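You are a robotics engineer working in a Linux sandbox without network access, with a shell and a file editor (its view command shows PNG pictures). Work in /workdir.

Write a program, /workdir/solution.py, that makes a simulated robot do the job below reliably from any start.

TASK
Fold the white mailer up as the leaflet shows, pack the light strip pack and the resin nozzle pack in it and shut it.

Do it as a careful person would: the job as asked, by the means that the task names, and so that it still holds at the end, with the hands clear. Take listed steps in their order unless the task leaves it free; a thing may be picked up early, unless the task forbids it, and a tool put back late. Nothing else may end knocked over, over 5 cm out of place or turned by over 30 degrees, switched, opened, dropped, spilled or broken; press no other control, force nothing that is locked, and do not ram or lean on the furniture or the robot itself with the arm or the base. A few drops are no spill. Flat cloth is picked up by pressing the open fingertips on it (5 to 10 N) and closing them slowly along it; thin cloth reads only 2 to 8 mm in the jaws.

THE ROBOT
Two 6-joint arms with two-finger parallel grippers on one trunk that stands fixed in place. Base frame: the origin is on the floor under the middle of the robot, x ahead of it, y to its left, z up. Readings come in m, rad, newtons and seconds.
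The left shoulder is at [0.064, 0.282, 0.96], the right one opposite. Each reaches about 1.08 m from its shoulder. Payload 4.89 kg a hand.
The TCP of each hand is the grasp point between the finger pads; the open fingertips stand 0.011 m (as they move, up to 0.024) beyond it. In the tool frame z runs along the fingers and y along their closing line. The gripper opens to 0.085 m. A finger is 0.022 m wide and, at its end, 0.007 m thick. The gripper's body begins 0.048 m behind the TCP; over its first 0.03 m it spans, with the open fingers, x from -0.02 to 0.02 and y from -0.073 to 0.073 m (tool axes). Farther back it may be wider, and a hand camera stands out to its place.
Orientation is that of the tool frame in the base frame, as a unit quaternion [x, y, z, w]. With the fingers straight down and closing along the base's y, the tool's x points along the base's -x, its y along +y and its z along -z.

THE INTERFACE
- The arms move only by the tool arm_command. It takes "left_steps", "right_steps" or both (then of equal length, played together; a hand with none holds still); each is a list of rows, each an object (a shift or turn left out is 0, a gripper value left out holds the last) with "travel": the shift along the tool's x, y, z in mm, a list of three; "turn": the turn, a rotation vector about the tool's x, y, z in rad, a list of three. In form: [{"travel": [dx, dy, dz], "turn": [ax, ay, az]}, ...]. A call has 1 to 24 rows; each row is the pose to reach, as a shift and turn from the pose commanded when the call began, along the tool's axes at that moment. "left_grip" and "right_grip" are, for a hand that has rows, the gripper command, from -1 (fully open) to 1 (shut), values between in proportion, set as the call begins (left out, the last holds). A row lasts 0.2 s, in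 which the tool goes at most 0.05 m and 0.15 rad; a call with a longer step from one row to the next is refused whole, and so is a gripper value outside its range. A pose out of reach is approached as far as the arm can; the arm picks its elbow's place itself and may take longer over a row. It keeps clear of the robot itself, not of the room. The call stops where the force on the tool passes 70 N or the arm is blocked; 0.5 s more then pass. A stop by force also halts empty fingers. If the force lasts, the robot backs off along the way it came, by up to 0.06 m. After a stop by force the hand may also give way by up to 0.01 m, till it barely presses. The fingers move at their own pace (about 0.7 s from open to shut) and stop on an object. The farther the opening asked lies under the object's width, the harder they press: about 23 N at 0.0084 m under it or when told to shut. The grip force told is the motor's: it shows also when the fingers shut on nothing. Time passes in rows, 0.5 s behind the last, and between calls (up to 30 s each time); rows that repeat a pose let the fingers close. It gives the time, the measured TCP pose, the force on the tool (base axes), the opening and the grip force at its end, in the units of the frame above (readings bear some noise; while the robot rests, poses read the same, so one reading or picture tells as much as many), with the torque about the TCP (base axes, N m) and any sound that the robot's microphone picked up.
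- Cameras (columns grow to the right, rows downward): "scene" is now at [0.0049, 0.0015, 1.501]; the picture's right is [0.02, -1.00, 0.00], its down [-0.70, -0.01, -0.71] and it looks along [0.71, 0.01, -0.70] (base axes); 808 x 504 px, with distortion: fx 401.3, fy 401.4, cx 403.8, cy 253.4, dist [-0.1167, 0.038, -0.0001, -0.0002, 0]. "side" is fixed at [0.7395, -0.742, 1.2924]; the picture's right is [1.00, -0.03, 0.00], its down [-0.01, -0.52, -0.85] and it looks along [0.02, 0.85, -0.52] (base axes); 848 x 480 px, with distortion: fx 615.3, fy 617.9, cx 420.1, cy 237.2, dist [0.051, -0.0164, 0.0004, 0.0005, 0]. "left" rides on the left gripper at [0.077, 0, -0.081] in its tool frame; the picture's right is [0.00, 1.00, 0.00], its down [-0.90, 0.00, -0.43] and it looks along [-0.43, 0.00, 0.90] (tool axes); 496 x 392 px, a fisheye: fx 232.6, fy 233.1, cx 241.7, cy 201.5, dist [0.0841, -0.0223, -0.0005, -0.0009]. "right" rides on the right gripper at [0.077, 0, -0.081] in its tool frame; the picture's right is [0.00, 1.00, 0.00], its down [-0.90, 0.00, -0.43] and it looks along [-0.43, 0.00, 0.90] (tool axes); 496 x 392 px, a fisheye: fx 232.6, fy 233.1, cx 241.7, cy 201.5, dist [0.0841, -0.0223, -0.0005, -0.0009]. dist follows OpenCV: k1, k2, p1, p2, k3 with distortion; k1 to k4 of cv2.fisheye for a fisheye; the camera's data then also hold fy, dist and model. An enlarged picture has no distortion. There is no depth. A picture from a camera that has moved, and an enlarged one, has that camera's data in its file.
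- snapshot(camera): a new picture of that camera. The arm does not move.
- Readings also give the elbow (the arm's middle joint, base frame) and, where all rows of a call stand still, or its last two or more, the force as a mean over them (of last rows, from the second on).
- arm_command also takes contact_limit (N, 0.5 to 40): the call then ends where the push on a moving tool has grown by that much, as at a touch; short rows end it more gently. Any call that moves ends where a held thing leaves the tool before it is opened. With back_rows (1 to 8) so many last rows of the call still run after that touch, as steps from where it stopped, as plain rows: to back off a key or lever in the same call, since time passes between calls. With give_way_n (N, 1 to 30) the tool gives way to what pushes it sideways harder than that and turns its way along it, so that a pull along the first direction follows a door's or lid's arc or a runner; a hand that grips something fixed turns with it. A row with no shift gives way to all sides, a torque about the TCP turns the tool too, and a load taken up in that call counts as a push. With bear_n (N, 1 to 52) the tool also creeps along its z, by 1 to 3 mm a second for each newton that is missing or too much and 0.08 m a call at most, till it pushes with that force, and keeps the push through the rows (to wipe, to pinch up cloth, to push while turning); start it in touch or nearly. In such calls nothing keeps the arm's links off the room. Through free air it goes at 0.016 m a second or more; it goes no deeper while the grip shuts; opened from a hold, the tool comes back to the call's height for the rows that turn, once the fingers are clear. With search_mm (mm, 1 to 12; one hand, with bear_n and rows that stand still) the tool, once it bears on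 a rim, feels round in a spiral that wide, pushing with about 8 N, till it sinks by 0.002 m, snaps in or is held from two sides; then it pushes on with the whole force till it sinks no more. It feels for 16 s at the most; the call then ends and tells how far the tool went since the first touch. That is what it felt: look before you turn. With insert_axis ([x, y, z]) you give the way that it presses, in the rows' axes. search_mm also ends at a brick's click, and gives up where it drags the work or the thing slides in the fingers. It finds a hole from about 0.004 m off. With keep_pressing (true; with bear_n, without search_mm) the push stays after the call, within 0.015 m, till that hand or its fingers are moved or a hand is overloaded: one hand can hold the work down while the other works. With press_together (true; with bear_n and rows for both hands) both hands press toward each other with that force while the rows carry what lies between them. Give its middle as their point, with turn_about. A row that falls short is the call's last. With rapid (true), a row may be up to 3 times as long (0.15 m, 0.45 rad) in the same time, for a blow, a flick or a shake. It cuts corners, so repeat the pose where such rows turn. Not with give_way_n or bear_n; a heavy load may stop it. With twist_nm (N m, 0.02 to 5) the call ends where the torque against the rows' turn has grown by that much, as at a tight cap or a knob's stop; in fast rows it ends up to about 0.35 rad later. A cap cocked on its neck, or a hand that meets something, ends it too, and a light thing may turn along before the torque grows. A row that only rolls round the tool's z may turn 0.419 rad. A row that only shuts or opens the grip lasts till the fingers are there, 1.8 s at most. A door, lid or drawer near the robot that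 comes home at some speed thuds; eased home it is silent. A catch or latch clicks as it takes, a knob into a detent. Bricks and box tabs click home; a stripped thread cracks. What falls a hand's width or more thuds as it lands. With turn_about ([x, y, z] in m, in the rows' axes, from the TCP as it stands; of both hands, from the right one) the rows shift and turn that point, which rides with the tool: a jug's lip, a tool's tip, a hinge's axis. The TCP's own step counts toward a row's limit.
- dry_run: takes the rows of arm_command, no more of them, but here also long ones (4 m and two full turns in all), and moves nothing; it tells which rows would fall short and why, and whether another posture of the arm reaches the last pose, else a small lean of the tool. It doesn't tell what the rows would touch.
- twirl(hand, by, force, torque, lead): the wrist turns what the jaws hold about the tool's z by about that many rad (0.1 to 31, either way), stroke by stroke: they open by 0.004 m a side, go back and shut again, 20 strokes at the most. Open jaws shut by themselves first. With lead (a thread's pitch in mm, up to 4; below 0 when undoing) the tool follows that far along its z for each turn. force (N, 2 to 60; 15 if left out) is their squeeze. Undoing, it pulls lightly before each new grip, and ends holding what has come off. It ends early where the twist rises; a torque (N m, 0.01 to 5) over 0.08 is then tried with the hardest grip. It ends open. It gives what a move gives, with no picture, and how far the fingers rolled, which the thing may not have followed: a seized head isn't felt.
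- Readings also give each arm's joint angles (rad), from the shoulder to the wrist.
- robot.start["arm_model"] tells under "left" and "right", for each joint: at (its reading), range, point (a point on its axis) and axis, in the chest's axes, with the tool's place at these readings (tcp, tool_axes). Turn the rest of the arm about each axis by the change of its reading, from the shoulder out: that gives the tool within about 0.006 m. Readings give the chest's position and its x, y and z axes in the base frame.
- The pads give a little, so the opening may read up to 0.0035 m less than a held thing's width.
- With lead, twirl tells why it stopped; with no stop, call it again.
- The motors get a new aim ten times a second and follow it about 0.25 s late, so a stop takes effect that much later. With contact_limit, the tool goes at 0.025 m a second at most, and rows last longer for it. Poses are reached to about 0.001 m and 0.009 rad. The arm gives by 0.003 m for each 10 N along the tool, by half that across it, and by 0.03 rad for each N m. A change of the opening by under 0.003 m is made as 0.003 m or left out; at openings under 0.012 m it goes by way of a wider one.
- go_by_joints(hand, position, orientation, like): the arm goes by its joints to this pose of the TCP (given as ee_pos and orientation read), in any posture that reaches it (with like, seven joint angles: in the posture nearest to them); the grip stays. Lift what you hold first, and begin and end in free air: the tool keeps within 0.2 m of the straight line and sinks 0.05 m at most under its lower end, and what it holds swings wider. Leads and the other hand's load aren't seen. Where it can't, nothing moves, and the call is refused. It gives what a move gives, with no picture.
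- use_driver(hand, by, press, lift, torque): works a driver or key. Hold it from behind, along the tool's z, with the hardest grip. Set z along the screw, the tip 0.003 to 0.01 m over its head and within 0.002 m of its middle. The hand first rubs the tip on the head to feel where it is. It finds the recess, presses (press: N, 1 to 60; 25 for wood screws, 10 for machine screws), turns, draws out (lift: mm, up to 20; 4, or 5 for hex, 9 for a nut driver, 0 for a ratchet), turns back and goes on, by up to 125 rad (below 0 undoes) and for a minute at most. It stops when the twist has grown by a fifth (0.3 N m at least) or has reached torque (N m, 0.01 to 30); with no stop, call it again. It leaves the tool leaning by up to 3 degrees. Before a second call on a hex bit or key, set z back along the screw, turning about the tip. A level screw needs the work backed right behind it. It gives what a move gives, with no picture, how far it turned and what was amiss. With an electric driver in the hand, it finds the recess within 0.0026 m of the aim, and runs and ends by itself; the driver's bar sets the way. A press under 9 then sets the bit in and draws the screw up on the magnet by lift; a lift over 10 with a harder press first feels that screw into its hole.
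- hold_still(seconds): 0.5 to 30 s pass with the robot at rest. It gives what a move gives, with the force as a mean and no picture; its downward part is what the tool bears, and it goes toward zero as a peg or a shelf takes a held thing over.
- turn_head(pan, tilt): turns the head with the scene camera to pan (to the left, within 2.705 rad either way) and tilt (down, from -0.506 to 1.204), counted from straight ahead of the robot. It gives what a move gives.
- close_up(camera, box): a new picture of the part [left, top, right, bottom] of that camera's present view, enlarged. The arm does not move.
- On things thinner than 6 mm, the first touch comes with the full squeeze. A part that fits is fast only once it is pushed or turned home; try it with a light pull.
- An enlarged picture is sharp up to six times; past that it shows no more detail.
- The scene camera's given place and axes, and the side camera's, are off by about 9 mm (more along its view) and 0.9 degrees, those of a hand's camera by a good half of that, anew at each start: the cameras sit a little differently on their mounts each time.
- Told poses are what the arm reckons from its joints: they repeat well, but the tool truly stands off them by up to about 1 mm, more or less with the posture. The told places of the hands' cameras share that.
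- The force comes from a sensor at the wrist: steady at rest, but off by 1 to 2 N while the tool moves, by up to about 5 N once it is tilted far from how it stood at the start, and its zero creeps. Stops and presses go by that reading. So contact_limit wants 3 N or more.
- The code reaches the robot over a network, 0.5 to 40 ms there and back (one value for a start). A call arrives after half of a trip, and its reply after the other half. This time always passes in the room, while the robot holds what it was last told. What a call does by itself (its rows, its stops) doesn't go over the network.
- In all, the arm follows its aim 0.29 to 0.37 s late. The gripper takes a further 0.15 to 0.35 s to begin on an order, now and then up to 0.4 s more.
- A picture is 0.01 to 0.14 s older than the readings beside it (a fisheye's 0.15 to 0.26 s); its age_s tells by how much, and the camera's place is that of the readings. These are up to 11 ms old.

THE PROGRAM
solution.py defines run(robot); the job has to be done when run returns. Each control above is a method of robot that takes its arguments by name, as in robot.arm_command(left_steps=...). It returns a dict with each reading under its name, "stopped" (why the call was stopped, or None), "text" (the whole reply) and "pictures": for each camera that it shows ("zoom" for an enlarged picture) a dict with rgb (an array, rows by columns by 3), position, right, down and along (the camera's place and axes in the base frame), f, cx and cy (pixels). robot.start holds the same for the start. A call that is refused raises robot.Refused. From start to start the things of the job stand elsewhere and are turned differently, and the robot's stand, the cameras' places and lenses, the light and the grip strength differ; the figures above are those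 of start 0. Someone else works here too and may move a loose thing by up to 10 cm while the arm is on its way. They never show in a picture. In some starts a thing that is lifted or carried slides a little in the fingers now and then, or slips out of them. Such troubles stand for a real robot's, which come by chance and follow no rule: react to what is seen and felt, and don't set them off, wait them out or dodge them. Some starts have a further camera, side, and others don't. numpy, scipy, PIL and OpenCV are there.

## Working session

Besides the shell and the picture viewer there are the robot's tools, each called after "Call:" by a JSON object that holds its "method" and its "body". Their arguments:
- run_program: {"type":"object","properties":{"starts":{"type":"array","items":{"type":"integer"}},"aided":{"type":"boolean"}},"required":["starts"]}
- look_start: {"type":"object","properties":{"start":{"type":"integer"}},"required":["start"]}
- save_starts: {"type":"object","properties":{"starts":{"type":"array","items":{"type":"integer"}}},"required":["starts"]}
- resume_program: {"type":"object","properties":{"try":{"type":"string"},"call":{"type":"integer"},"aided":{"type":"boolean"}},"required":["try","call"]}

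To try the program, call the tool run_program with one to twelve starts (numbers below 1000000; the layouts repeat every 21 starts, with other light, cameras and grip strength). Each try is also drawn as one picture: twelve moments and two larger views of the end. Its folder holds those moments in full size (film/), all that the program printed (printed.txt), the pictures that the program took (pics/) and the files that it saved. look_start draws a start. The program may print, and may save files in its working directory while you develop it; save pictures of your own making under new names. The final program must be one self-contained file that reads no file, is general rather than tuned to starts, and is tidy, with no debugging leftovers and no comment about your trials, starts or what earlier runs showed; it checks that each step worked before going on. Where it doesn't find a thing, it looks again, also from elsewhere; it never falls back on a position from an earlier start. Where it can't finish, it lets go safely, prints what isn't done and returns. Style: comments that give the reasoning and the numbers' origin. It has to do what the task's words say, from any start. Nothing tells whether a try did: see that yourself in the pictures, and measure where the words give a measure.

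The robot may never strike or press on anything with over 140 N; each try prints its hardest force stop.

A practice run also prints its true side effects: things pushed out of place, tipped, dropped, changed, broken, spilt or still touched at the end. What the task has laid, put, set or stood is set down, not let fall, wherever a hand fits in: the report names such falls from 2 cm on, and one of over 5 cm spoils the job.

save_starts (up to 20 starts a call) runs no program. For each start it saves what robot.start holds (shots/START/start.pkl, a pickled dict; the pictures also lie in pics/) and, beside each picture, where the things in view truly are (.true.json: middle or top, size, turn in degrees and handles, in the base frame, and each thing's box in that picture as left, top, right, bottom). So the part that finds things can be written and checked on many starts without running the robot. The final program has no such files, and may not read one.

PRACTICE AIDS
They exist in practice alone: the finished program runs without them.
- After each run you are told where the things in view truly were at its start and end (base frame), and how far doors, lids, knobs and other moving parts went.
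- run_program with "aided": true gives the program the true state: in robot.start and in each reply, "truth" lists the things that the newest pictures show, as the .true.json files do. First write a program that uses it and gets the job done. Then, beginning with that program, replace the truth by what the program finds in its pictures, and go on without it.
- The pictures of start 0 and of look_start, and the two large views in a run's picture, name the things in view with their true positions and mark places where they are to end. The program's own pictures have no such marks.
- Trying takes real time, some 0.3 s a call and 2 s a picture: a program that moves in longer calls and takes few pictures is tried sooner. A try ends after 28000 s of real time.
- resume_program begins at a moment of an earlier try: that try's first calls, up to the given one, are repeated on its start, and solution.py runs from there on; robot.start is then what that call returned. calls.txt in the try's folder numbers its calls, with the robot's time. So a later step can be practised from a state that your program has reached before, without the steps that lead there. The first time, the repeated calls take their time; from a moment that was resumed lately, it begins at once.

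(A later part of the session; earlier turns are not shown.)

```bash
cd /workdir; cat src/a_core.py
```

```text
import re
from collections import namedtuple
from contextlib import suppress
from functools import partial
from itertools import product

import cv2
import numpy as np
from scipy.optimize import least_squares
from scipy.spatial import cKDTree
from scipy.spatial.transform import Rotation

U, V, Z = np.eye(3)
RIGHT, LEFT = 1, -1
HAND = {RIGHT: "right", LEFT: "left"}
CARD = 2.8


class Trouble(Exception):
    """A step did not work and cannot be put right."""


def unit(v):
    return np.asarray(v, float) / (np.linalg.norm(v) + 1e-12)


def turn(axis, degrees):
    return Rotation.from_rotvec(unit(axis) * np.radians(degrees)).as_matrix()


def rotvec(matrix):
    return Rotation.from_matrix(matrix).as_rotvec()


def cos_sin(degrees):
    return np.cos(np.radians(degrees)), np.sin(np.radians(degrees))


def wrap(degrees, period=360):
    return (degrees + period / 2) % period - period / 2


def shifted(pose, shift):
    return pose[0] + shift, pose[1]


def between(a, b, t):
    """The pose a fraction t of the way from pose a to pose b."""
    swing = Rotation.from_rotvec(rotvec(a[1].T @ b[1]) * t).as_matrix()
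    return a[0] + (b[0] - a[0]) * t, a[1] @ swing


class Frame:
    """A frame lying on the table: origin in base mm, yaw of its u axis in degrees."""

    def __init__(self, origin, yaw):
        self.origin = np.array(origin, float)
        self.yaw = yaw
        self.axes = turn(Z, yaw)

    def point(self, local):
        return self.origin + np.asarray(local, float) @ self.axes.T

    def local(self, point):
        return (np.asarray(point, float) - self.origin) @ self.axes

    def near(self, other, mm, degrees):
        return np.linalg.norm((self.origin - other.origin)[:2]) < mm and abs(wrap(self.yaw - other.yaw)) < degrees

    def pose(self, local, side):
        """Poses are written for the right hand; the left hand gets their mirror image."""
        mirror = np.diag([side, 1, 1])
        return self.point(mirror @ local[0]), self.axes @ mirror @ local[1] @ np.diag([1, side, 1])

    def local_pose(self, pose, side):
        mirror = np.diag([side, 1, 1])
        return mirror @ self.local(pose[0]), mirror @ self.axes.T @ pose[1] @ np.diag([1, side, 1])


def attitude(out=0, back=0, spin=0):
    """Tool axes. At zero the fingers point down and close along u, the camera faces the robot.

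    The hand spins about the vertical (camera outward), then leans back (+v) and outward (+u).
    """
    return turn(V, out) @ turn(U, -back) @ turn(Z, spin) @ np.column_stack([-V, -U, -Z])


def tip_depth(opening):
    """How far the fingertips stand beyond the TCP; they swing on 57.5 mm links."""
    return np.sqrt(57.5 ** 2 - (opening / 2 - 5.6) ** 2) - 33.2


def tips_at(point, axes, opening=0, across=0):
    """The pose that puts the fingertips' middle (or a point `across` from it) at `point`."""
    return np.asarray(point, float) - axes @ [0, across, tip_depth(opening)], axes


def fingertip(opening):
    """Corners of the pad and its backing, measured from the middle between the fingertips.

    Shut, both fingers count as one; open, only the inboard finger does the work.
    """
    half = np.array([(i * x, opening / 2 + y, z) for i in (1, -1)
                     for x, y, z in ((11, 0, 0), (11, 6.5, 0), (7.5, 10, -6), (7.5, 12.5, -10))])
    return half if opening else np.vstack([half, half * [1, -1, 1]])


def touching(point, push, axes, opening=0):
    """The pose in which the fingertip, pushing along `push`, meets the card at `point`.

    `point` lies in the card's mid-plane. The leading corners are averaged softly, so that
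    the pose does not jump where one corner takes over from another.
    """
    corners = fingertip(opening) @ axes.T
    lead = corners @ push
    weights = np.exp((lead - lead.max()) / 2)
    contact = weights @ corners / weights.sum()
    return tips_at(point - contact - push * (lead.max() - contact @ push + CARD / 2), axes, opening)


# The arms' measures are those of the robot's arm model; the links' radii are taken from its pictures.
SHOULDER = {RIGHT: np.array([60, -420, 960]), LEFT: np.array([60, 420, 960])}
UPPER_ARM, FOREARM = 423.5, 392
BALLS = np.repeat([48, 62, 42, 42, 42, 42], 8)


def from_shoulder(side, point):
    return (point - SHOULDER[side]) * [1, 1, 0]


def bearing(side, point):
    return np.degrees(np.arctan2(*from_shoulder(side, point)[1::-1]))


def gaps(a, b):
    return np.linalg.norm(a[:, :, None] - b[:, None], axis=-1)


def arm_shape(side, poses):
    """The arm, elbow up, for each of these poses of its hand: a row of balls along its links, the mm of
    stretch that it has left, and how far (in about the same measure) it is from its joints' other limits."""
    point, axes = map(np.array, zip(*poses))
    wrist = point - 242 * axes[..., 2]
    x, y, _ = (wrist - SHOULDER[side]).T
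    # The arm's plane passes 127 mm outside the wrist, whose middle link is square to the hand and 100 mm long.
    pan = np.arctan2(y, x) - side * np.arcsin(np.minimum(127 / np.hypot(x, y), 1))
    ahead = np.column_stack([np.cos(pan), np.sin(pan), 0 * pan])
    inward = side * np.cross(Z, ahead)
    link = side * np.cross(axes[..., 2], inward)
    squareness = np.linalg.norm(link, axis=1)
    link /= squareness[:, None] + 1e-9
    bend = wrist - 100 * link
    end = bend - 127 * inward
    span = end - SHOULDER[side]
    stretch = np.linalg.norm(span, axis=1)
    lift = np.arctan2(span[:, 2], (span * ahead).sum(1)) + np.arccos(
        np.clip((UPPER_ARM ** 2 + stretch ** 2 - FOREARM ** 2) / (2 * UPPER_ARM * stretch), -1, 1))
    elbow = SHOULDER[side] + UPPER_ARM * (np.cos(lift)[:, None] * ahead + np.sin(lift)[:, None] * Z)
    links = ((SHOULDER[side] + 138 * inward, elbow + 138 * inward), (elbow, elbow + 155 * inward),
             (elbow, end), (end - 45 * inward, bend), (bend - 50 * link, wrist),
             (wrist - 50 * axes[..., 2], point - 90 * axes[..., 2]))
    balls = np.concatenate([np.linspace(a, b, 8, axis=1) for a, b in links], axis=1)
    root = np.concatenate([balls[:, :6], 0 * balls[:, :2] + SHOULDER[side] - [0 * Z, 100 * Z]], axis=1)
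    roll = np.degrees(np.arccos(np.clip(-(link * axes[..., 0]).sum(1), -1, 1)))
    forearm_pitch, link_pitch = (np.degrees(np.arctan2(way[:, 2], (way * ahead).sum(1))) for way in (end - elbow, link))
    # The ranges of the elbow and of the wrist's first and last joint, its dead point, and its meeting the own arm.
    limits = (stretch - 135, 3 * (165 - np.abs(wrap(link_pitch - forearm_pitch - 14))), 3 * (172 - roll),
              300 * (squareness - 0.15), np.hypot(x, y) - 140, gaps(balls[:, 24:], root).min((1, 2)) - 115)
    return balls, UPPER_ARM + FOREARM - 6 - stretch, np.min(limits, axis=0)


def within_reach(side, pose):
    """A pose in free air, drawn toward the shoulder as far as it lies out of reach."""
    lacking = max(-arm_shape(side, [pose])[1][0], 0)
    return pose[0] - 1.2 * lacking * unit(from_shoulder(side, pose[0])), pose[1]


class Hands:
    """Moves both hands through poses given in the base frame (mm)."""

    def __init__(self, robot):
        self.robot = robot
        self.reply = robot.start
        self.clicks = 0
        self.carrying = False
        self.aim = {side: self.pose(side) for side in HAND}

    def read(self, side, name):
        return self.reply[f"{HAND[side]}_{name}"]

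    def pose(self, side):
        return (np.array(self.read(side, "ee_pos")) * 1000,
                Rotation.from_quat(self.read(side, "orientation")).as_matrix())

    def opening(self, side):
        return self.read(side, "grip_width") * 1000

    def force(self, side):
        return np.array(self.reply.get(f"{HAND[side]}_mean force", self.read(side, "ft_force")))

    def wait(self, seconds):
        self.reply = self.robot.hold_still(seconds=seconds)

    def call(self, rows, openings, options):
        """One arm_command. Returns why it stopped, or None."""
        arguments = dict(options)
        for side, poses in rows.items():
            origin, axes = self.aim[side]
            # While a hand bears down, the robot finds the height by itself.
            free = [1, 1, "bear_n" not in options]
            arguments[f"{HAND[side]}_steps"] = [
                {"travel": (axes.T @ ((p - origin) * free)).tolist(), "turn": rotvec(axes.T @ r).tolist()}
                for p, r in poses]
            if side in openings:
                arguments[f"{HAND[side]}_grip"] = float(np.clip(1 - openings[side] / 42.5, -1, 1))
        try:
            self.reply = self.robot.arm_command(**arguments)
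        except self.robot.Refused as refusal:
            raise Trouble(f"a move was refused ({refusal})") from refusal
        self.clicks += len(re.findall("click", "".join(re.findall("heard:.*", self.reply["text"]))))
        why = self.reply["stopped"] or ("out of reach" if "out of reach" in self.reply["text"] else None)
        for side, poses in rows.items():
            if why and "row's line" in why:
                row = int(re.search(r"row (\d+)", why).group(1))
                a, b = ([self.aim[side]] + poses)[row - 1:row + 1]
                way = b[0] - a[0]
                along = (self.pose(side)[0] - a[0]) @ way / max(way @ way, 1e-9)
                self.aim[side] = a[0] + along * way, between(a, b, np.clip(along, 0, 1))[1]
            elif why:
                self.aim[side] = self.pose(side)
            elif "bear_n" in options:
                self.aim[side] = np.r_[poses[-1][0][:2], self.pose(side)[0][2]], poses[-1][1]
            else:
                self.aim[side] = poses[-1]
        return why

    def move(self, ways, openings=None, step=40, still=0, **options):
        """Runs the hands through their waypoints together. True if a contact_limit ended it."""
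        rows = {side: [] for side in ways}
        last = {side: self.aim[side] for side in ways}
        for i in range(max(map(len, ways.values()), default=0)):
            goal = {side: way[min(i, len(way) - 1)] for side, way in ways.items()}
            count = 1 + int(max(max(np.linalg.norm(goal[side][0] - last[side][0]) / step,
                                    np.linalg.norm(rotvec(last[side][1].T @ goal[side][1])) / 0.13)
                                for side in ways))
            for side in ways:
                rows[side] += [between(last[side], goal[side], (k + 1) / count) for k in range(count)]
            last = goal
        rows = {side: poses + poses[-1:] * still for side, poses in rows.items()}
        while any(rows.values()):
            why = self.call({side: poses[:24] for side, poses in rows.items()}, openings or {}, options)
            done = 24
            if why and "as much as was asked" in why:
                return True
            if why and "left the tool" in why and not self.carrying:
                # Letting go of card that was only pressed on is reported in this way, too.
                done = int(re.search(r"row (\d+)", why).group(1))
                rest = {side: poses[done - 1:] for side, poses in rows.items()}
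                return self.move(rest, openings, step + 1, **options)
            if why:
                raise Trouble(f"a hand was stopped ({why})")
            rows = {side: poses[done:] for side, poses in rows.items()}
        return False
```

```bash
cd /workdir; cat src/b_vision.py
```

```text
# ------------------------------------------------------------------------------------------------
# The mailer's shape: measured on enlarged pictures of the flat blank, scaled by its known size.
# u runs to the right, v from the base's middle toward the lid; creases lie in the card's mid-plane.

def panel_table():
    """Each panel's parent, a point on its crease, the crease's axis and its outline when flat."""
    def both_halves(half):
        return half + [(-u, v) for u, v in reversed(half)]

    panels = {
        "base": (None, 54 * V, -U, both_halves([(88.2, -54), (88.2, 54)])),
        "front": ("base", -54 * V, -U, both_halves([(84.8, -113.2), (84.8, -54)])),
        "back": ("base", 54 * V, U, both_halves([(84.8, 54), (84.8, 113.2)])),
        "lid": ("back", 113.2 * V, U, both_halves([(77.1, 113.2), (77.1, 217.5)])),
        "tuck": ("lid", 217.5 * V, U, both_halves([(72.2, 217.5), (72.2, 250), (66.3, 264.4), (52, 270.3)])),
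    }
    ear = [(84.8, 57.2), (130.3, 57.3), (134.2, 61.3), (134.2, 94.7), (109.3, 109), (84.8, 111.6)]
    wing = [(77.1, 114.5), (88.7, 118), (100.6, 125.8), (114.5, 141.6), (126.5, 160), (126.5, 193.2), (77.1, 210.3)]
    for side, hand in HAND.items():
        for name, parent, outline in (
                ("front ear", "front", [(u, -v) for u, v in ear]), ("back ear", "back", ear), ("wing", "lid", wing),
                ("wall", "base", [(88.2, -54), (93, -55.4), (147.1, -55.4), (147.1, 55.4), (93, 55.4), (88.2, 54)]),
                ("top", f"{hand} wall", [(147.1, -51.5), (154.1, -51.5), (154.1, 51.5), (147.1, 51.5)]),
                ("inner", f"{hand} top", [(154.1, -51.5), (210.1, -48.2), (210.1, 48.2), (154.1, 51.5)])):
            panels[f"{hand} {name}"] = (parent, side * outline[0][0] * U, -side * V,
                                        [(side * u, v) for u, v in outline])
    return panels


def sides_of(outline):
    """Start, end and outward normal of each side of a convex outline."""
    start = np.array(outline, float)
    end = np.roll(start, -1, axis=0)
    normal = (end - start) @ [[0, -1], [1, 0]]
    normal *= (np.sign(((start - start.mean(0)) * normal).sum(1)) / np.linalg.norm(normal, axis=1))[:, None]
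    return start, end, normal


PANELS = panel_table()
SIDES = [sides_of(panel[3]) for panel in PANELS.values()]


def within(index, points):
    start, _, normal = SIDES[index]
    return (points[:, :2] @ normal.T < (start * normal).sum(1)).all(1)


def edge_table():
    """Points 4 mm apart along all outlines: panel, place, outward normal and whether the card is cut there."""
    outlines = [(index, 1, sides) for index, sides in enumerate(SIDES)]
    for u in (-81.2, 81.2):
        for v in (-28, 28):
            slot = [(u - 2.25, v - 11.3), (u + 2.25, v - 11.3), (u + 2.25, v + 11.3), (u - 2.25, v + 11.3)]
            outlines.append((0, -1, sides_of(slot)))
    rows = []
    for index, sense, sides in outlines:
        for start, end, normal in zip(*sides):
            count = max(1, int(np.linalg.norm(end - start) / 4))
            rows += [(index, sense, *(start + (end - start) * (k + 0.5) / count), 0, *(sense * normal), 0)
                     for k in range(count)]
    rows = np.array(rows)
    point, outward, slot = rows[:, 2:5], rows[:, 5:8], rows[:, 1] < 0
    crease = np.any([within(index, point + outward) for index in range(len(SIDES))], axis=0)
    return rows[:, 0].astype(int), point, outward, slot | ~crease, slot


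EDGE_PANEL, EDGE_POINT, EDGE_OUTWARD, EDGE_CUT, EDGE_SLOT = edge_table()


def carried_by(crease):
    """Which edge points move when this crease is folded."""
    names = [crease]
    for name, panel in PANELS.items():
        if panel[0] in names:
            names.append(name)
    return np.isin(EDGE_PANEL, [list(PANELS).index(name) for name in names])


class Mailer:
    """The mailer as it stands: the frame of its base, and the degrees by which each crease is folded."""

    def __init__(self, frame, angles):
        placed = {None: (frame.axes, frame.point(Z * CARD / 2))}
        for name, (parent, pivot, axis, _) in PANELS.items():
            axes, origin = placed[parent]
            fold = turn(axis, angles.get(name, 0))
            placed[name] = axes @ fold, origin + axes @ (pivot - fold @ pivot)
        self.axes, self.origins = (np.array([placed[name][k] for name in PANELS]) for k in (0, 1))

    def outlines(self):
        return [origin + sides[0] @ axes[:, :2].T for origin, axes, sides in zip(self.origins, self.axes, SIDES)]

    def edge_points(self, face):
        """The edge points on the inner (face = 1) or outer (-1) face of the card."""
        flat = EDGE_POINT + np.outer(face, Z) * CARD / 2
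        return self.origins[EDGE_PANEL] + np.einsum("nij,nj->ni", self.axes[EDGE_PANEL], flat)

    def first_hit(self, eye, points):
        """How far the sight line through each point runs till it meets card, as a share of the way there."""
        nearest = np.full(len(points), np.inf)
        for index, (origin, axes) in enumerate(zip(self.origins, self.axes)):
            start, way = (eye - origin) @ axes, (points - eye) @ axes
            share = -start[2] / (way[:, 2] + 1e-9)
            # A point that lies buried in this panel is hidden as well.
            share[(np.abs(start[2] + way[:, 2]) < 1) & within(index, start + way)] = 0.998
            nearest = np.where(within(index, start + share[:, None] * way), np.minimum(nearest, share), nearest)
        return nearest

    def edges(self, camera):
        """Where the picture has to step from white card to something darker, and in which direction.

        That is so against the background, and also against other card where the brown cut shows.
        """
        normal = self.axes[EDGE_PANEL, :, 2]
        outward = np.einsum("nij,nj->ni", self.axes[EDGE_PANEL], EDGE_OUTWARD)
        sight = camera.position - self.edge_points(0 * EDGE_PANEL)
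        sight /= np.linalg.norm(sight, axis=1)[:, None]
        face = np.sign((normal * sight).sum(1))
        points = self.edge_points(face)
        cut_shows = EDGE_CUT & ((outward * sight).sum(1) > 0.3)
        along = np.cross(normal, outward)
        across = np.cross(along, sight)
        across *= np.sign((across * (outward - normal * (face * cut_shows)[:, None])).sum(1))[:, None]
        end_on = np.linalg.norm(across, axis=1) < 0.3
        in_view = self.first_hit(camera.position, points) > 0.999
        against_room = np.isinf(self.first_hit(camera.position, points + 3 * across))
        pixels = camera.project(points)
        tangent = camera.project(points + along) - pixels
        step = tangent @ [[0, -1], [1, 0]] / np.linalg.norm(tangent, axis=1)[:, None]
        step *= np.sign(((camera.project(points + across) - pixels) * step).sum(1))[:, None]
        shown = in_view & ~end_on & (cut_shows | against_room | EDGE_SLOT) & camera.shows(pixels)
        return shown, face, pixels, step


# ------------------------------------------------------------------------------------------------
# Seeing

class Camera:
    """A picture and its camera. `error` corrects the mount: three turns (degrees), three shifts (mm)."""

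    def __init__(self, picture, error):
        self.picture = picture
        axes = np.column_stack([picture["right"], picture["down"], picture["along"]])
        self.position = 1000 * np.array(picture["position"]) + axes @ error[3:]
        self.axes = axes @ Rotation.from_rotvec(np.radians(error[:3])).as_matrix()

    def project(self, points):
        x, y, z = np.moveaxis((points - self.position) @ self.axes, -1, 0)
        picture, k = self.picture, self.picture.get("dist", np.zeros(4))
        radius = np.hypot(x, y) + 1e-9
        if picture.get("model") == "fisheye":
            angle = np.arctan2(radius, z)
            scale = angle * np.polyval([k[3], k[2], k[1], k[0], 1], angle ** 2) / radius
        else:
            z = np.maximum(z, 1)
            scale = np.polyval([k[1], k[0], 1], (radius / z) ** 2) / z
        return np.stack([picture["cx"] + picture["f"] * x * scale,
                         picture["cy"] + picture.get("fy", picture["f"]) * y * scale], axis=-1)

    def shows(self, pixels):
        inside = ((pixels > 5) & (pixels < np.array(self.picture["rgb"].shape[1::-1]) - 6)).all(-1)
        if "hands" in self.picture:
            inside &= sample(self.picture["hands"], np.atleast_3d(pixels.T).T).reshape(inside.shape) == 0
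        return inside

    def whiteness(self, pixels):
        """The weakest colour channel: high on white card, low on the table and on all that is coloured."""
        if "white" not in self.picture:
            self.picture["white"] = cv2.GaussianBlur(self.picture["rgb"].min(2).astype("f4"), (0, 0), 0.6)
        return sample(self.picture["white"], pixels)

    def drop_to(self, height, points):
        """Where the sight lines through these points meet a level plane."""
        way = points - self.position
        return self.position + way * ((height - self.position[2]) / way[..., 2:])


def sample(image, pixels):
    return cv2.remap(image, pixels.astype("f4"), None, cv2.INTER_LINEAR, borderMode=cv2.BORDER_REPLICATE)


def paint_block(camera, image, pose, x, y, z, colour):
    """Paints over what a block hides that spans these ranges of a tool's axes."""
    corners = np.array([(a, b, c) for a in x for b in y for c in z])
    hull = cv2.convexHull(camera.project(pose[0] + corners @ pose[1].T).clip(-3000, 3000).astype("i4"))
    cv2.fillConvexPoly(image, hull, colour)


def plan_grid(low, high, height, cell):
    x, y = np.meshgrid(np.arange(low[0], high[0], cell), np.arange(low[1], high[1], cell), indexing="ij")
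    return np.stack([x, y, np.full(x.shape, height)], axis=-1)


def find_steps(camera, pixels, step, reach):
    """The offset (pixels) of the best step from bright to dark across each edge, and its strength (0 to 1)."""
    offsets = np.arange(-reach - 1.5, reach + 1.6, 0.5)
    line = pixels[:, None] + offsets[:, None] * step[:, None]
    # Averaging along the edge evens out the flutes that show in the cut.
    profile = sum(camera.whiteness(line + k * step[:, None, ::-1] * [1, -1]) for k in (-1.5, 0, 1.5)) / 3
    fall = profile[:, :-4] - profile[:, 4:]
    offsets = offsets[2:-2]
    best = 1 + (fall * (1 - 0.4 * (offsets / offsets[-1]) ** 2))[:, 1:-1].argmax(1)
    before, peak, after = (fall[np.arange(len(fall)), best + k] for k in (-1, 0, 1))
    offset = offsets[best] + np.clip(0.25 * (after - before) / np.maximum(2 * peak - before - after, 1e-3), -0.5, 0.5)
    white = np.percentile(camera.picture["white"], 97)
    return offset, np.clip(peak / (0.12 * white) - 0.5, 0, 1)


def agreement(camera, mailer, part=True, reach=2):
    """How many of the expected edges are in the picture, and how many were expected."""
    shown, _, pixels, step = mailer.edges(camera)
    shown &= part
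    return (find_steps(camera, pixels[shown], step[shown], reach)[1].sum(), shown.sum()) if shown.any() else (0, 0)


def fit(scenes, start, spread, reaches):
    """Adjusts parameters till the edges fit. `scenes` turns them into (camera, mailer) pairs.

    `spread` is how far each may be off at the outset; the search narrows through `reaches` (pixels).
    """
    start, spread = np.array(start, float), np.array(spread, float)
    shift = np.zeros(len(start))
    for reach in reaches:
        slopes, misses, strengths = [], [], []
        nudged = [scenes(start + spread * (shift + 0.01 * row)) for row in np.eye(len(start))]
        for k, (camera, mailer) in enumerate(scenes(start + spread * shift)):
            shown, face, pixels, step = mailer.edges(camera)
            if shown.any():
                offset, strength = find_steps(camera, pixels[shown], step[shown], reach)
                moved = np.array([pairs[k][0].project(pairs[k][1].edge_points(face)) for pairs in nudged]) - pixels
                slopes.append((moved * step).sum(-1).T[shown] / 0.01)
                misses.append(offset)
                strengths.append(strength)
        if not slopes:
            break
        slope, miss, strength = map(np.concatenate, (slopes, misses, strengths))
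        change = np.zeros(len(start))
        for scale in np.geomspace(reach, max(0.6, reach / 6), 6):
            # Fingers and shadows make false edges: what does not agree with the rest loses its weight.
            weighted = slope.T * strength / (1 + ((miss - slope @ change) / scale) ** 2) ** 2 / scale ** 2
            change = np.linalg.solve(weighted @ slope + np.eye(len(start)), weighted @ miss - shift)
        shift += change
    return start + spread * shift


def search_mailer(camera, near, angles, radius, yaws, cell=3):
    """Tries the mailer's silhouette at all places within `radius` of a frame, at each yaw."""
    half = 150
    corner = near.origin[:2] - radius - half * cell
    grid = plan_grid(corner, 2 * near.origin[:2] - corner, near.origin[2], cell)
    plan = camera.whiteness(camera.project(grid))
    best = -np.inf, near
    for yaw in yaws:
        shape = np.zeros((2 * half, 2 * half), "u1")
        for outline in Mailer(Frame(near.origin, yaw), angles).outlines():
            cells = (camera.drop_to(near.origin[2], outline) - near.origin)[:, 1::-1] / cell + half
            cv2.fillConvexPoly(shape, np.round(cells).astype("i4"), 1)
        outside = cv2.dilate(shape, np.ones((13, 13), "u1")) - shape
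        inside = shape - cv2.erode(shape, np.ones((13, 13), "u1"))
        contrast = cv2.matchTemplate(plan, (inside / inside.sum() - outside / outside.sum()).astype("f4"), cv2.TM_CCORR)
        if contrast.max() > best[0]:
            row, column = np.unravel_index(contrast.argmax(), contrast.shape)
            best = contrast.max(), Frame(grid[row + half, column + half], yaw)
    return best[1]


def first_fit(picture, near, error):
    """Fits the flat blank's place together with the head camera's mount, which alone scales it by up to 3 %.

    Returns the share of the edges that fit, the place and the mount's error.
    """
    def scene(x):
        return Camera(picture, x[3:]), Mailer(Frame([*x[:2], near.origin[2]], x[2]), {})

    x = fit(lambda x: [scene(x)], [*near.origin[:2], near.yaw, *error], [25, 25, 4] + [0.9] * 3 + [12] * 3,
            (24, 20, 14, 8, 5, 3, 2))
    found, expected = agreement(*scene(x))
    return found / max(expected, 60), Frame([*x[:2], near.origin[2]], x[2]), x[3:]


def table_grey(camera, blank):
    """The table's colour in this camera, taken 15 mm outside the flat blank's edges."""
    points = blank.edge_points(0 * EDGE_PANEL) + 15 * EDGE_OUTWARD @ blank.axes[0].T
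    pixels = camera.project(points)
    bare = np.isinf(blank.first_hit(camera.position, points)) & camera.shows(pixels)
    return np.median(sample(camera.picture["rgb"], pixels[None, bare])[0], axis=0) + 1.0


def table_turn(camera, height):
    """The degrees by which the table is turned in the base frame.

    Its edges, the mat's and the foot of the leaflets all run the same way: summed along that way, the
    steps in the picture stand out most.
    """
    centre = camera.drop_to(height, camera.position + camera.axes[:, 2])
    grid = plan_grid((-350, -500), (500, 500), 0, 3)

    def score(yaw):
        pixels = camera.project(Frame(centre, yaw).point(grid))
        light, seen = np.log(camera.whiteness(pixels) + 10), camera.shows(pixels)
        return ((np.clip(light[2:] - light[:-2], -0.15, 0.15) * (seen[2:] & seen[:-2])).sum(1) ** 2).sum()

    looking = np.degrees(np.arctan2(camera.axes[1, 2], camera.axes[0, 2]))
    rough = max(looking + np.arange(-30, 30), key=score)
    return max(rough + np.arange(-1, 1, 0.1), key=score)


class Table(Frame):
    """The room to work in: the table's front and right edges, the mat's edge and the leaflet's foot.

    They are given in the base frame turned square to the table: x across its front edge, y along it.
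    """

    def __init__(self, camera, box):
        super().__init__(box.origin * Z, table_turn(camera, box.origin[2]))
        blank, near = Mailer(box, {}), self.local(box.origin)
        covered = np.zeros(camera.picture["rgb"].shape[:2], "u1")
        for outline in blank.outlines():
            cv2.fillConvexPoly(covered, np.round(camera.project(outline)).astype("i4"), 1)
        covered = cv2.dilate(covered, np.ones((9, 9), "u1"))
        grid = plan_grid(near[:2] - [330, 750], near[:2] + 450, 0, 1.5)
        x, y, pixels = grid[:, 0, 0], grid[0, :, 1], camera.project(self.point(grid))
        seen = camera.shows(pixels) & (sample(covered, pixels) == 0)
        colours = cv2.GaussianBlur(sample(camera.picture["rgb"], pixels).astype("f4") + 1, (5, 1), 0)
        red, green, blue = np.moveaxis(np.log(colours / table_grey(camera, blank)), 2, 0)

        purple = (seen & (blue - green > 0.25) & (red > green)).sum(0) > 60
        self.left = y[purple].min() if purple.any() else y[-1]
        band = (y < self.left - 15) & (y > self.left - 500)

        # The top is lighter than the table's front face: coming toward the robot, that is the first long step.
        plain = seen & (np.abs(blue - red) < 0.3)
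        light = (red + green + blue) / 3
        step = np.clip(light[4:] - light[:-4], 0, 0.4) * (plain[4:] & plain[:-4])
        votes = step[:, band].mean(1) * (x[2:-2] < near[0] + 60)
        if votes.max() < 0.04:
            raise Trouble("the table's front edge is not in view")
        last = np.flatnonzero(votes > 0.6 * votes.max())[-1]
        self.front = x[max(last - 5, 0) + votes[max(last - 5, 0):last + 1].argmax() + 2]

        # To the right of the blank, the table ends at the first change of tint that runs along all of it.
        tint = (blue - red)[np.abs(x - self.front - 180) < 160]
        votes = np.abs(np.median(tint[:, 8:] - tint[:, :-8], axis=0)) * (y[4:-4] < near[1] - 260)
        self.right = y[np.flatnonzero(votes >= min(0.07, votes.max()))[-1] + 2]

        white = (seen & (light > 0.45))[:, band].mean(1) > 0.22
        self.back = x[white & (x > self.front + 300)].min(initial=x[-1])
        self.corners = self.point(list(product((self.front, self.back), (self.left, self.right), [0])))

    def place(self, x, y, swing=0):
        """A frame on the table whose v axis points away from the front edge, or `swing` degrees left of that."""
        return Frame(self.point((x, y, 0)), self.yaw - 90 + swing)

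    def inside(self, points):
        """How far these points lie inside the free part of the table's top."""
        x, y, _ = np.atleast_2d(self.local(points)).T
        return np.min([x - self.front, self.back - x, y - self.right, self.left - y])

    def headroom(self, balls):
        """How far an arm's balls keep from the table, the leaflets, what stands to the right, and the robot's stand."""
        x, y, z = np.moveaxis(self.local(balls), -1, 0)
        # A counter, 135 mm higher than the table, begins 185 mm to its right; bottles stand well back on it.
        gaps = [np.maximum(self.front - x, z), np.maximum(self.back - x, z - 300) - 10,
                np.maximum(y - self.right + 185, z - 135) - 45, np.maximum(y - self.right + 270, z - 330) - 10,
                np.maximum(balls[..., 0] - 160, balls[..., 2] - 800)]
        return (np.min(gaps, axis=0) - BALLS).min()


# The packs are cartons of 84 x 48 x 17 mm.
PACK = np.array([(u, v, z) for u in (-24, 24) for v in (-42, 42) for z in (0, 17)], float)
PACKS = ("light strip pack", "resin nozzle pack")
# The range of hue (degrees) and the least saturation: blue print, orange print and yellow cloth.
COLOURS = {"light strip pack": (200, 232, 0.28), "resin nozzle pack": (10, 34, 0.36), "duster": (38, 62, 0.4)}


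def coloured(camera, name, grey):
    """Which pixels have this thing's colour, once the light's cast is taken out with the table's grey."""
    balanced = cv2.GaussianBlur(camera.picture["rgb"] * (grey.mean() / grey), (0, 0), 0.7).astype("f4")
    hue, saturation, value = cv2.split(cv2.cvtColor(balanced, cv2.COLOR_RGB2HSV))
    low, high, least = COLOURS[name]
    return ((hue > low) & (hue < high) & (saturation > least) & (value > 0.3 * grey.mean())).astype("u1")


def find_packs(camera, name, grey, height):
    """Frames (v along the pack) that fit patches of the pack's colour, each with its misfit in mm."""
    mm_per_pixel = 0.9 * (height - camera.position[2]) / camera.axes[2, 2] / camera.picture["f"]
    # The white label splits the colour in two; 22 mm of closing joins the halves.
    join = np.ones((int(22 / mm_per_pixel) | 1,) * 2, "u1")
    colour = cv2.morphologyEx(coloured(camera, name, grey), cv2.MORPH_OPEN, np.ones((3, 3), "u1"))
    count, labels = cv2.connectedComponents(cv2.morphologyEx(colour, cv2.MORPH_CLOSE, join))
    directions = np.column_stack(cos_sin(np.arange(0, 360, 7.5)))
    found = []
    for label in range(1, count):
        pixels = np.argwhere(labels == label)[:, ::-1]
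        if not 1200 < len(pixels) * mm_per_pixel ** 2 < 9000:
            continue
        extent = (pixels @ directions.T).max(0) + 0.5

        def misfit(place):
            corners = camera.project(Frame([*place[:2], height], place[2]).point(PACK))
            return ((corners @ directions.T).max(0) - extent) * mm_per_pixel

        sight = camera.axes @ np.r_[(pixels.mean(0) - [camera.picture["cx"], camera.picture["cy"]]), camera.picture["f"]]
        middle = camera.drop_to(height + 8, camera.position + sight)
        best = min((least_squares(misfit, [*middle[:2], yaw], loss="soft_l1") for yaw in (0, 45, 90, 135)),
                   key=lambda result: result.cost)
        found.append((np.sqrt(np.mean(best.fun ** 2)), Frame([*best.x[:2], height], best.x[2])))
    return sorted(found, key=lambda pair: pair[0])


class Eyes:
    """Takes the pictures, and keeps what is known of how the cameras sit on their mounts."""

    def __init__(self, hands):
        self.hands = hands
        self.errors = {name: np.zeros(6) for name in ("scene", *HAND.values())}
        self.greys = {}
        self.wide = None

    def shot(self, name):
        picture = self.hands.robot.snapshot(camera=name)["pictures"][name]
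        picture["rgb"] = np.array(picture["rgb"], order="C")
        if name != "scene":
            return Camera(picture, self.errors[name])
        self.wide = picture
        return self.past_arms(picture)

    def zoom(self, points):
        """An enlarged scene picture of these points."""
        pixels = Camera(self.wide, self.errors["scene"]).project(points)
        size = np.array(self.wide["rgb"].shape[1::-1])
        # 14 pixels of margin are 35 mm on the table; enlarging past six times shows nothing more.
        half = size / 2 * np.clip(((np.ptp(pixels, axis=0) + 28) / size).max(), 1 / 6, 1)
        middle = np.clip((pixels.min(0) + pixels.max(0)) / 2, half, size - half)
        box = [int(edge) for edge in np.r_[middle - half, middle + half]]
        return self.past_arms(self.hands.robot.close_up(camera="scene", box=box)["pictures"]["zoom"])

    def past_arms(self, picture):
        """The scene camera with this picture, and the parts of it marked that the arms hide."""
        camera = Camera(picture, self.errors["scene"])
        picture["hands"] = np.zeros(picture["rgb"].shape[:2], "u1")
        for side in HAND:
            pose, span = self.hands.pose(side), self.hands.opening(side) / 2 + 13
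            # Fingers, linkage, body and hand camera are taken as blocks.
            for x, y, z in (((-12, 12), span, (24, -20)), ((-22, 22), 70, (-20, -100)),
                            ((-55, 42), 42, (-90, -190)), ((60, 100), 16, (-80, -118))):
                paint_block(camera, picture["hands"], pose, x, (-y, y), z, 255)
            for centre, radius in zip(arm_shape(side, [pose])[0][0], BALLS + 10):
                # A ball hides what its outline, seen from the camera, encloses.
                sight = unit(centre - camera.position)
                across = unit(np.cross(sight, Z))
                ring = centre + radius * np.column_stack(cos_sin(np.arange(0, 360, 30))) @ [across, np.cross(sight, across)]
                if sight @ camera.axes[:, 2] > 0.55:
                    cv2.fillConvexPoly(picture["hands"], camera.project(ring).astype("i4"), 255)
        return camera


def track(camera, box, folds, creases):
    """Fits the mailer's place and folds, beginning with the last ones. `creases` may have moved far.

    Returns the share of the expected edges that the picture bears out, the place and the folds.
    """
    def refine(box, folds, names, spread, reaches):
        def state(x):
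            return Frame([*x[:2], box.origin[2]], x[2]), {**folds, **dict(zip(names, x[3:]))}

        start = [*box.origin[:2], box.yaw, *(folds[name] for name in names)]
        return state(fit(lambda x: [(camera, Mailer(*state(x)))], start, spread + [1.5] * len(names), reaches))

    box, folds = refine(box, folds, [], [6, 6, 3], (16, 12, 8, 4))
    for crease in creases:
        def score(angle):
            found, expected = agreement(camera, Mailer(box, {**folds, crease: angle}), carried_by(crease), 3)
            # Without clear evidence, as behind a hand, the crease stays where it was expected.
            return found - 0.4 * expected - np.interp(abs(angle - folds[crease]), (0, 10, 25, 170), (0, 0.3, 5, 8))

        folds = {**folds, crease: max(np.arange(-40, 131, 2.0), key=score)}
    box, folds = refine(box, folds, list(folds), [2, 2, 1], (8, 6, 4, 3, 2))
    found, expected = agreement(camera, Mailer(box, folds))
    return found / max(expected, 60), box, folds
```

```bash
cd /workdir; sed -n 1,330p src/c_bench.py
```

```text
# ------------------------------------------------------------------------------------------------
# Looking, holding and shifting

# The usual height of a work table serves till the cameras have measured this one.
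TABLE_HEIGHT = 730
# No point of the flat blank lies farther than 230 mm from this one.
BLANK_MIDDLE = np.array([0, 46, 0])
# With the base's middle this far inside the table's edge, fingers get under the front wall and both flaps.
EDGE = 22

# Where a hand keeps the card still: the point between its fingertips, its axes and its opening.
Hold = namedtuple("Hold", "point axes opening")
# One hand goes through poses while the other keeps a hold, or is free (None).
Stage = namedtuple("Stage", "side poses hold")
BASE_HOLD = Hold((32, 24, CARD), attitude(), 60)


def held(hold, above=0):
    return tips_at(np.add(hold.point, above * Z), hold.axes, hold.opening)


class Bench:
    """What is known of the scene, and the plain moves. These are given in the mailer's frame,
    with u counting toward the side of the hand that moves."""

    def __init__(self, robot):
        self.hands = Hands(robot)
        self.eyes = Eyes(self.hands)
        self.turn = table_turn(self.eyes.shot("scene"), TABLE_HEIGHT)
        # The hand that is nearer the table's right part leads: it measures, carries the packs and shuts the lid.
        self.lead = LEFT if self.turn > 18 else RIGHT
        self.box = Frame(TABLE_HEIGHT * Z, self.turn - 90)
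        self.folds = dict.fromkeys(list(PANELS)[1:], 0.0)
        self.unsure = set()
        self.table = None
        self.loose = {}
        self.surveyed = None

    # ---- moving

    def go(self, side, *poses, opening=None, **options):
        way = [within_reach(side, self.box.pose(pose, side)) if pose[0][2] > 90 else self.box.pose(pose, side)
               for pose in poses] or [self.hands.aim[side]]
        return self.hands.move({side: way}, None if opening is None else {side: opening}, **options)

    def here(self, side, shift=(0, 0, 0)):
        return shifted(self.box.local_pose(self.hands.aim[side], side), shift)

    def short_of(self, side, pose):
        return np.linalg.norm(self.box.local_pose(self.hands.pose(side), side)[0] - pose[0])

    def facing(self, side, place):
        """A frame on the table at this place (base frame) whose v axis points away from the hand's shoulder."""
        return Frame([*place[:2], self.box.origin[2]], bearing(side, place) - 90)

    def over(self, side, place, height):
        """The pose with the fingertips this high over a place on the table (base frame)."""
        pose = self.facing(side, place).pose(tips_at(height * Z, attitude(back=-15), 40), side)
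        return self.box.local_pose(pose, side)

    def bear(self, side, force, *poses, **options):
        down = self.hands.aim[side][1].T @ -Z
        self.go(side, *poses, bear_n=force, insert_axis=down.tolist(), **options)

    def across(self, side, start, end):
        """The way from one pose in free air to another, in a bow about the shoulder."""
        start, end = self.box.pose(start, side), self.box.pose(end, side)
        frames = [Frame(SHOULDER[side], yaw - 90) for yaw in np.linspace(bearing(side, start[0]), bearing(side, end[0]), 5)]
        start, end = frames[0].local_pose(start, side), frames[-1].local_pose(end, side)
        middle = between(start, end, 0.5)
        if np.linalg.norm(rotvec(start[1].T @ end[1])) > np.radians(110):
            # The wrist cannot turn through its back: a wide turn goes by way of the camera facing the shoulder.
            middle = middle[0], attitude(back=-15)
        way = between(start, middle, 0.5), middle, between(middle, end, 0.5), end
        return [self.box.local_pose(frame.pose(pose, side), side) for frame, pose in zip(frames[1:], way)]

    def travel(self, side, pose, opening, height=200):
        """Up, across and down again."""
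        start, end = ((np.r_[point[:2], max(point[2], height)], axes) for point, axes in (self.here(side), pose))
        if self.here(side)[0][2] < height - 1:
            self.go(side, start)
        self.go(side, *self.across(side, start, end), pose, opening=opening, still=1)

    def open_jaws(self, side, opening):
        """Opens a hand that was under load, and takes where it then stands as its aim."""
        self.go(side, opening=opening, still=4)
        self.hands.aim[side] = self.hands.pose(side)

    def park(self, *sides):
        """Beside the work and out of the scene camera's view, above all that stands on the table."""
        ways = {}
        for side in sides:
            # Where the robot stands turned, the arm nearer the table has to swing that much farther aside.
            aside = 16 + max(-side * self.turn, 0)
            frame = Frame(SHOULDER[side], self.turn - 90 - side * aside)
            place = self.box.local_pose(frame.pose((np.array([0, 450, 30]), attitude()), side), side)
            if np.linalg.norm(place[0] - self.here(side)[0]) > 2:
                ways[side] = [self.box.pose(pose, side) for pose in self.across(side, self.here(side), place)]
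        self.hands.move(ways)

    def press(self, side, force, depth=18):
        if not self.go(side, self.here(side, (0, 0, -depth)), step=3, contact_limit=6):
            raise Trouble("the holding hand found nothing to press on")
        self.bear(side, force, still=8, keep_pressing=True)
        self.touched(self.hands.pose(side), self.hands.opening(side))  #dev

    def approach(self, side, pose, opening, height):
        """Goes to a pose just short of the mailer, and sees to it that the mailer is still there."""
        self.travel(side, pose, opening, height)
        self.check_place()

    def feel_to(self, side, pose, limit):
        """A last stretch through what should be free air; it ends at a push of `limit` newtons."""
        if self.go(side, pose, step=5, contact_limit=limit):
            raise Trouble("something is in the hand's way")

    def hold(self, side, hold, force, height=150):
        """Presses the card on the table with both fingertips, and keeps pressing."""
        self.approach(side, held(hold, max(75 - hold.point[2], 25)), hold.opening, height)
        self.feel_to(side, held(hold, 10), 12)
        self.press(side, force, depth=22)
        self.check_place()

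    def press_base(self, side, force):
        """The lid's weight may have tipped the base up: the fingers bring it down along an arc about the crease."""
        arc = [held(BASE_HOLD._replace(point=(32, 65 - 42 * c, 3 + 42 * s))) for c, s in map(cos_sin, (60, 45, 30, 12))]
        self.travel(side, shifted(arc[0], 40 * Z), BASE_HOLD.opening, height=220)
        self.go(side, *arc, step=6)
        self.press(side, force)
        self.check_place("back", mm=20)

    def pinch(self, side, name):
        self.go(side, opening=0, still=5)
        if self.hands.opening(side) < 1.5:
            raise Trouble(f"the {name} is not in the jaws")

    def let_go(self, side, *shifts):
        """Lifts a hand that has pressed. Its aim lay below where it stood, so it is read anew in free air."""
        self.go(side, self.here(side, (0, 0, 35)), step=10, still=1)
        self.hands.aim[side] = self.hands.pose(side)
        if shifts:
            self.go(side, *[self.here(side, shift) for shift in shifts])

    def withdraw(self):
        """From wherever they are, the hands put down what they hold, let go and back out along their fingers."""
        hands = self.hands
        hands.aim = {side: hands.pose(side) for side in HAND}
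        if hands.carrying and hands.read(self.lead, "grip_force") > 1:
            with suppress(Trouble):
                (u, v, _), axes = self.here(self.lead)
                if not self.flat() and np.hypot(u, v) < 170:
                    # From over the box, the pack goes back to the table beside it.
                    self.carry(*[(np.array(point), axes) for point in ((u, v, 110), (235, v, 110), (235, v, 55))])
                self.set_down()
        hands.carrying = False
        # The hand that holds the card down goes last, or the other would push the mailer away.
        for side in sorted(HAND, key=lambda side: hands.force(side)[2]):
            with suppress(Trouble):
                self.open_jaws(side, min(hands.opening(side) + 16, 85))
                point, axes = self.here(side)
                if point[2] < 240:
                    point = point - 70 * axes[:, 2]
                    self.go(side, (point, axes), (np.r_[point[:2], max(point[2], 200)], axes), step=20)
        with suppress(Trouble):
            self.park(*HAND)
            hands.wait(0.5)
        hands.aim = {side: hands.pose(side) for side in HAND}

    # ---- looking

    def look(self, *creases):
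        """Finds the mailer anew, and the angles of the creases named and of those bent since the last look."""
        creases = [crease for crease in self.folds if crease in creases or crease in self.unsure]
        # Taken end for end, the flat blank still fits 70 % of its edges; a wrong place of the box fits 40 %.
        enough = 0.8 if self.flat() else 0.68
        box, results = self.box, []
        for reach, swing in ((0, 0), (150, 45), (200, 180)):
            if reach:
                yaws = self.box.yaw + np.arange(-swing, swing, 5)
                box = search_mailer(self.eyes.shot("scene"), self.box, self.folds, reach, yaws)
            camera = self.eyes.zoom(np.vstack(Mailer(box, self.folds).outlines()))
            if not reach and agreement(camera, Mailer(box, self.folds))[1] < 60:
                # An elbow is in the way. The hands go on by feel, and the next look makes up for this one.
                note('  hidden #%d' % self.hands.robot.n, agreement(camera, Mailer(box, self.folds)), truth_text(self, box))  #dev
                return
            results.append(track(camera, box, self.folds, creases))
            if results[-1][0] < 0.8 and 5 < self.folds["back"] < 50:
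                # Half creased, the blank may have tipped over on its lid, with the base in the air.
                results.append(track(camera, box, {**self.folds, "base": self.folds["back"]}, creases))
            share, found, folds = max(results, key=lambda result: result[0])
            self.seen(camera, creases, found, folds, share)  #dev
            if share > enough:
                break
        # A weaker fit counts only as the best of all three searches.
        if share < enough - 0.18:
            raise Trouble("the mailer is not to be seen")
        self.box, self.folds, self.unsure = found, {crease: folds[crease] for crease in self.folds}, set()

    def survey(self):
        """A look with both hands out of the way, unless the last one was such a look and nothing has moved since."""
        self.park(*HAND)
        if self.surveyed is not self.hands.reply:
            self.look()
            self.surveyed = self.hands.reply

    def check_place(self, *creases, mm=10):
        """Looks, and gives up the present move if the mailer is not where that move was planned for."""
        before = self.box
        self.look(*creases)
        if not self.box.near(before, mm, mm / 2):
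            raise Trouble("the mailer has been moved")

    def expect(self, folds):
        """Notes where creases should come to rest. The next look measures them."""
        self.folds.update(folds)
        self.unsure.update(folds)

    def flat(self):
        return self.folds["front"] < 20 and self.folds["back"] < 8

    def find_blank(self):
        """A first, rough place for the blank: where the head looks, or beside it."""
        pan, tilt = self.hands.reply["head pan, tilt"]
        for aside in (0, 0.4, -0.4):
            if aside:
                self.hands.robot.turn_head(pan=pan + aside, tilt=tilt)
            camera = self.eyes.shot("scene")
            centre = camera.drop_to(TABLE_HEIGHT, camera.position + camera.axes[:, 2])
            box = search_mailer(camera, Frame(centre, 0), {}, 350, range(0, 360, 5))
            picture = self.eyes.zoom(np.vstack(Mailer(box, {}).outlines())).picture
            share, box, error = first_fit(picture, box, self.eyes.errors["scene"])
            if share > 0.78:
                self.box, self.eyes.errors["scene"] = box, error
                return
        raise Trouble("the flat mailer is not to be seen")

    def calibrate(self):
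        """Fits the blank's place and both cameras' mounts to three views of the hand's camera and one of the head's.

        The hand's views lie far apart and are turned against each other, so that an error of
        its mount shows as a disagreement between them, not as a shift of the blank.
        """
        side, name = self.lead, HAND[self.lead]
        over = self.facing(side, self.box.point(BLANK_MIDDLE))
        first = self.eyes.zoom(np.vstack(Mailer(self.box, {}).outlines()))
        pictures = []
        for place, axes in (((100, -50, 170), attitude(out=15, back=-15, spin=80)),
                            ((-70, -50, 180), attitude(back=-15, spin=-80)), ((0, -90, 170), attitude(back=-15))):
            self.travel(side, self.box.local_pose(over.pose((np.array(place), axes), side), side), 85, 0)
            self.go(side, still=1)
            pictures.append(self.eyes.shot(name).picture)
        self.park(side)
        self.look()
        share, before, _ = track(first, self.box, {}, [])
        if share < 0.6 or not self.box.near(before, 3, 1):
            raise Trouble("the mailer has been moved")
        rough = search_mailer(Camera(pictures[-1], self.eyes.errors[name]), self.box, {}, 45,
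                              self.box.yaw + np.arange(-4, 5, 2), cell=2)
        scene_error = self.eyes.errors["scene"] + np.r_[0, 0, 0, (rough.origin - self.box.origin) @ first.axes]

        def scenes(x):
            cameras = [Camera(picture, x[4:10]) for picture in pictures] + [Camera(first.picture, x[10:])]
            return list(product(cameras, [Mailer(Frame(x[:3], x[3]), {})]))

        spread = [10, 10, 15, 3] + [0.5] * 3 + [4] * 3 + [0.9] * 3 + [12] * 3
        x = fit(scenes, np.r_[rough.origin, rough.yaw, self.eyes.errors[name], scene_error], spread,
                (14, 14, 8, 5, 3, 2, 2))
        self.calibrated(pictures, first, x, scenes)  #dev
        if any(found < 0.5 * expected for found, expected in (agreement(*pair) for pair in scenes(x))):
            raise Trouble("the cameras do not agree on the blank's place")
        self.box = Frame(x[:3], x[3])
        self.eyes.errors.update({name: x[4:10], "scene": x[10:]})
        if not self.eyes.greys:
            self.eyes.greys = {name: table_grey(*scenes(x)[2]), "scene": table_grey(*scenes(x)[3])}

    # ---- choosing where to work

    def arm_room(self, frame, stages):
        """The least room (mm) that the arms have in these stages of work, with the mailer in this frame."""
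        room = []
        for side, poses, hold in stages:
            arms = [arm_shape(side, [frame.pose(pose, side) for pose in poses])]
            if hold:
                arms.append(arm_shape(-side, [frame.pose(held(hold, 20), -side)]))
                room.append((gaps(arms[0][0], arms[1][0]) - BALLS[:, None] - BALLS).min())
            room += [min(self.table.headroom(balls), *stretch, *limits) for balls, stretch, limits in arms]
        return min(room)

    def station(self, ways, skew=None, carried=()):
        """Shifts the mailer till there is room for one of these ways (lists of stages), and tells for which.

        With `skew`, it has to lie at the table's edge, square to within so many degrees.
        The table has to be under its middle, under each hold and under the points `carried`.
        """
        table = self.table

        def rooms(frame):
            off_mat = table.left - 4 - table.local(frame.point(lying))[:, 1].max()
            for way in ways:
                pressed = [np.multiply(hold.point, (-side, 1, 0)) for side, _, hold in way if hold]
                room = min(off_mat, 5 * (table.inside(frame.point([-7 * V, *pressed, *carried])) - 10))
                yield room if room < 0 else min(room, self.arm_room(frame, way))

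        def best_place():
            """The place nearest to square, by the edge and next to the mat that has 20 mm of room, else the roomiest."""
            grid = product([0] if skew else range(0, 101, 20), range(-135, 400, 15), [0] if skew else range(-75, 76, 15))
            best = 0, None
            for ahead, aside, swing in sorted(grid, key=lambda row: np.abs(row) @ (0.5, 1, 4)):
                frame = table.place(table.front + EDGE + ahead, table.left - 238 - aside, swing)
                best = max(best, (max(rooms(frame)), frame), key=lambda pair: pair[0])
                if best[0] > 20:
                    break
            if best[1] is None:
                raise Trouble("there is no place on the table where both arms can do this")
            note('  goal', (table.local(best[1].origin) - [table.front, table.left, 0])[:2], round(best[1].yaw - table.yaw + 90), np.array(list(rooms(best[1]))))  #dev
            return best[1]

        goal = None
        for _ in range(12):
            self.survey()
            lying = np.vstack(Mailer(Frame(0 * Z, 0), self.folds).outlines())
            lying = lying[lying[:, 2] < 10]
            room = np.array(list(rooms(self.box)))
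            at_edge = self.box.near(table.place(table.front + EDGE, table.local(self.box.origin)[1]), 3.5, skew or 0)
            if room.max() > 0 and (at_edge or not skew):
                note('  station', (table.local(self.box.origin) - [table.front, table.left, 0])[:2], '%.1f' % wrap(self.box.yaw - table.yaw + 90), room)  #dev
                return np.minimum(room, 8).argmax()
            goal = goal or best_place()
```

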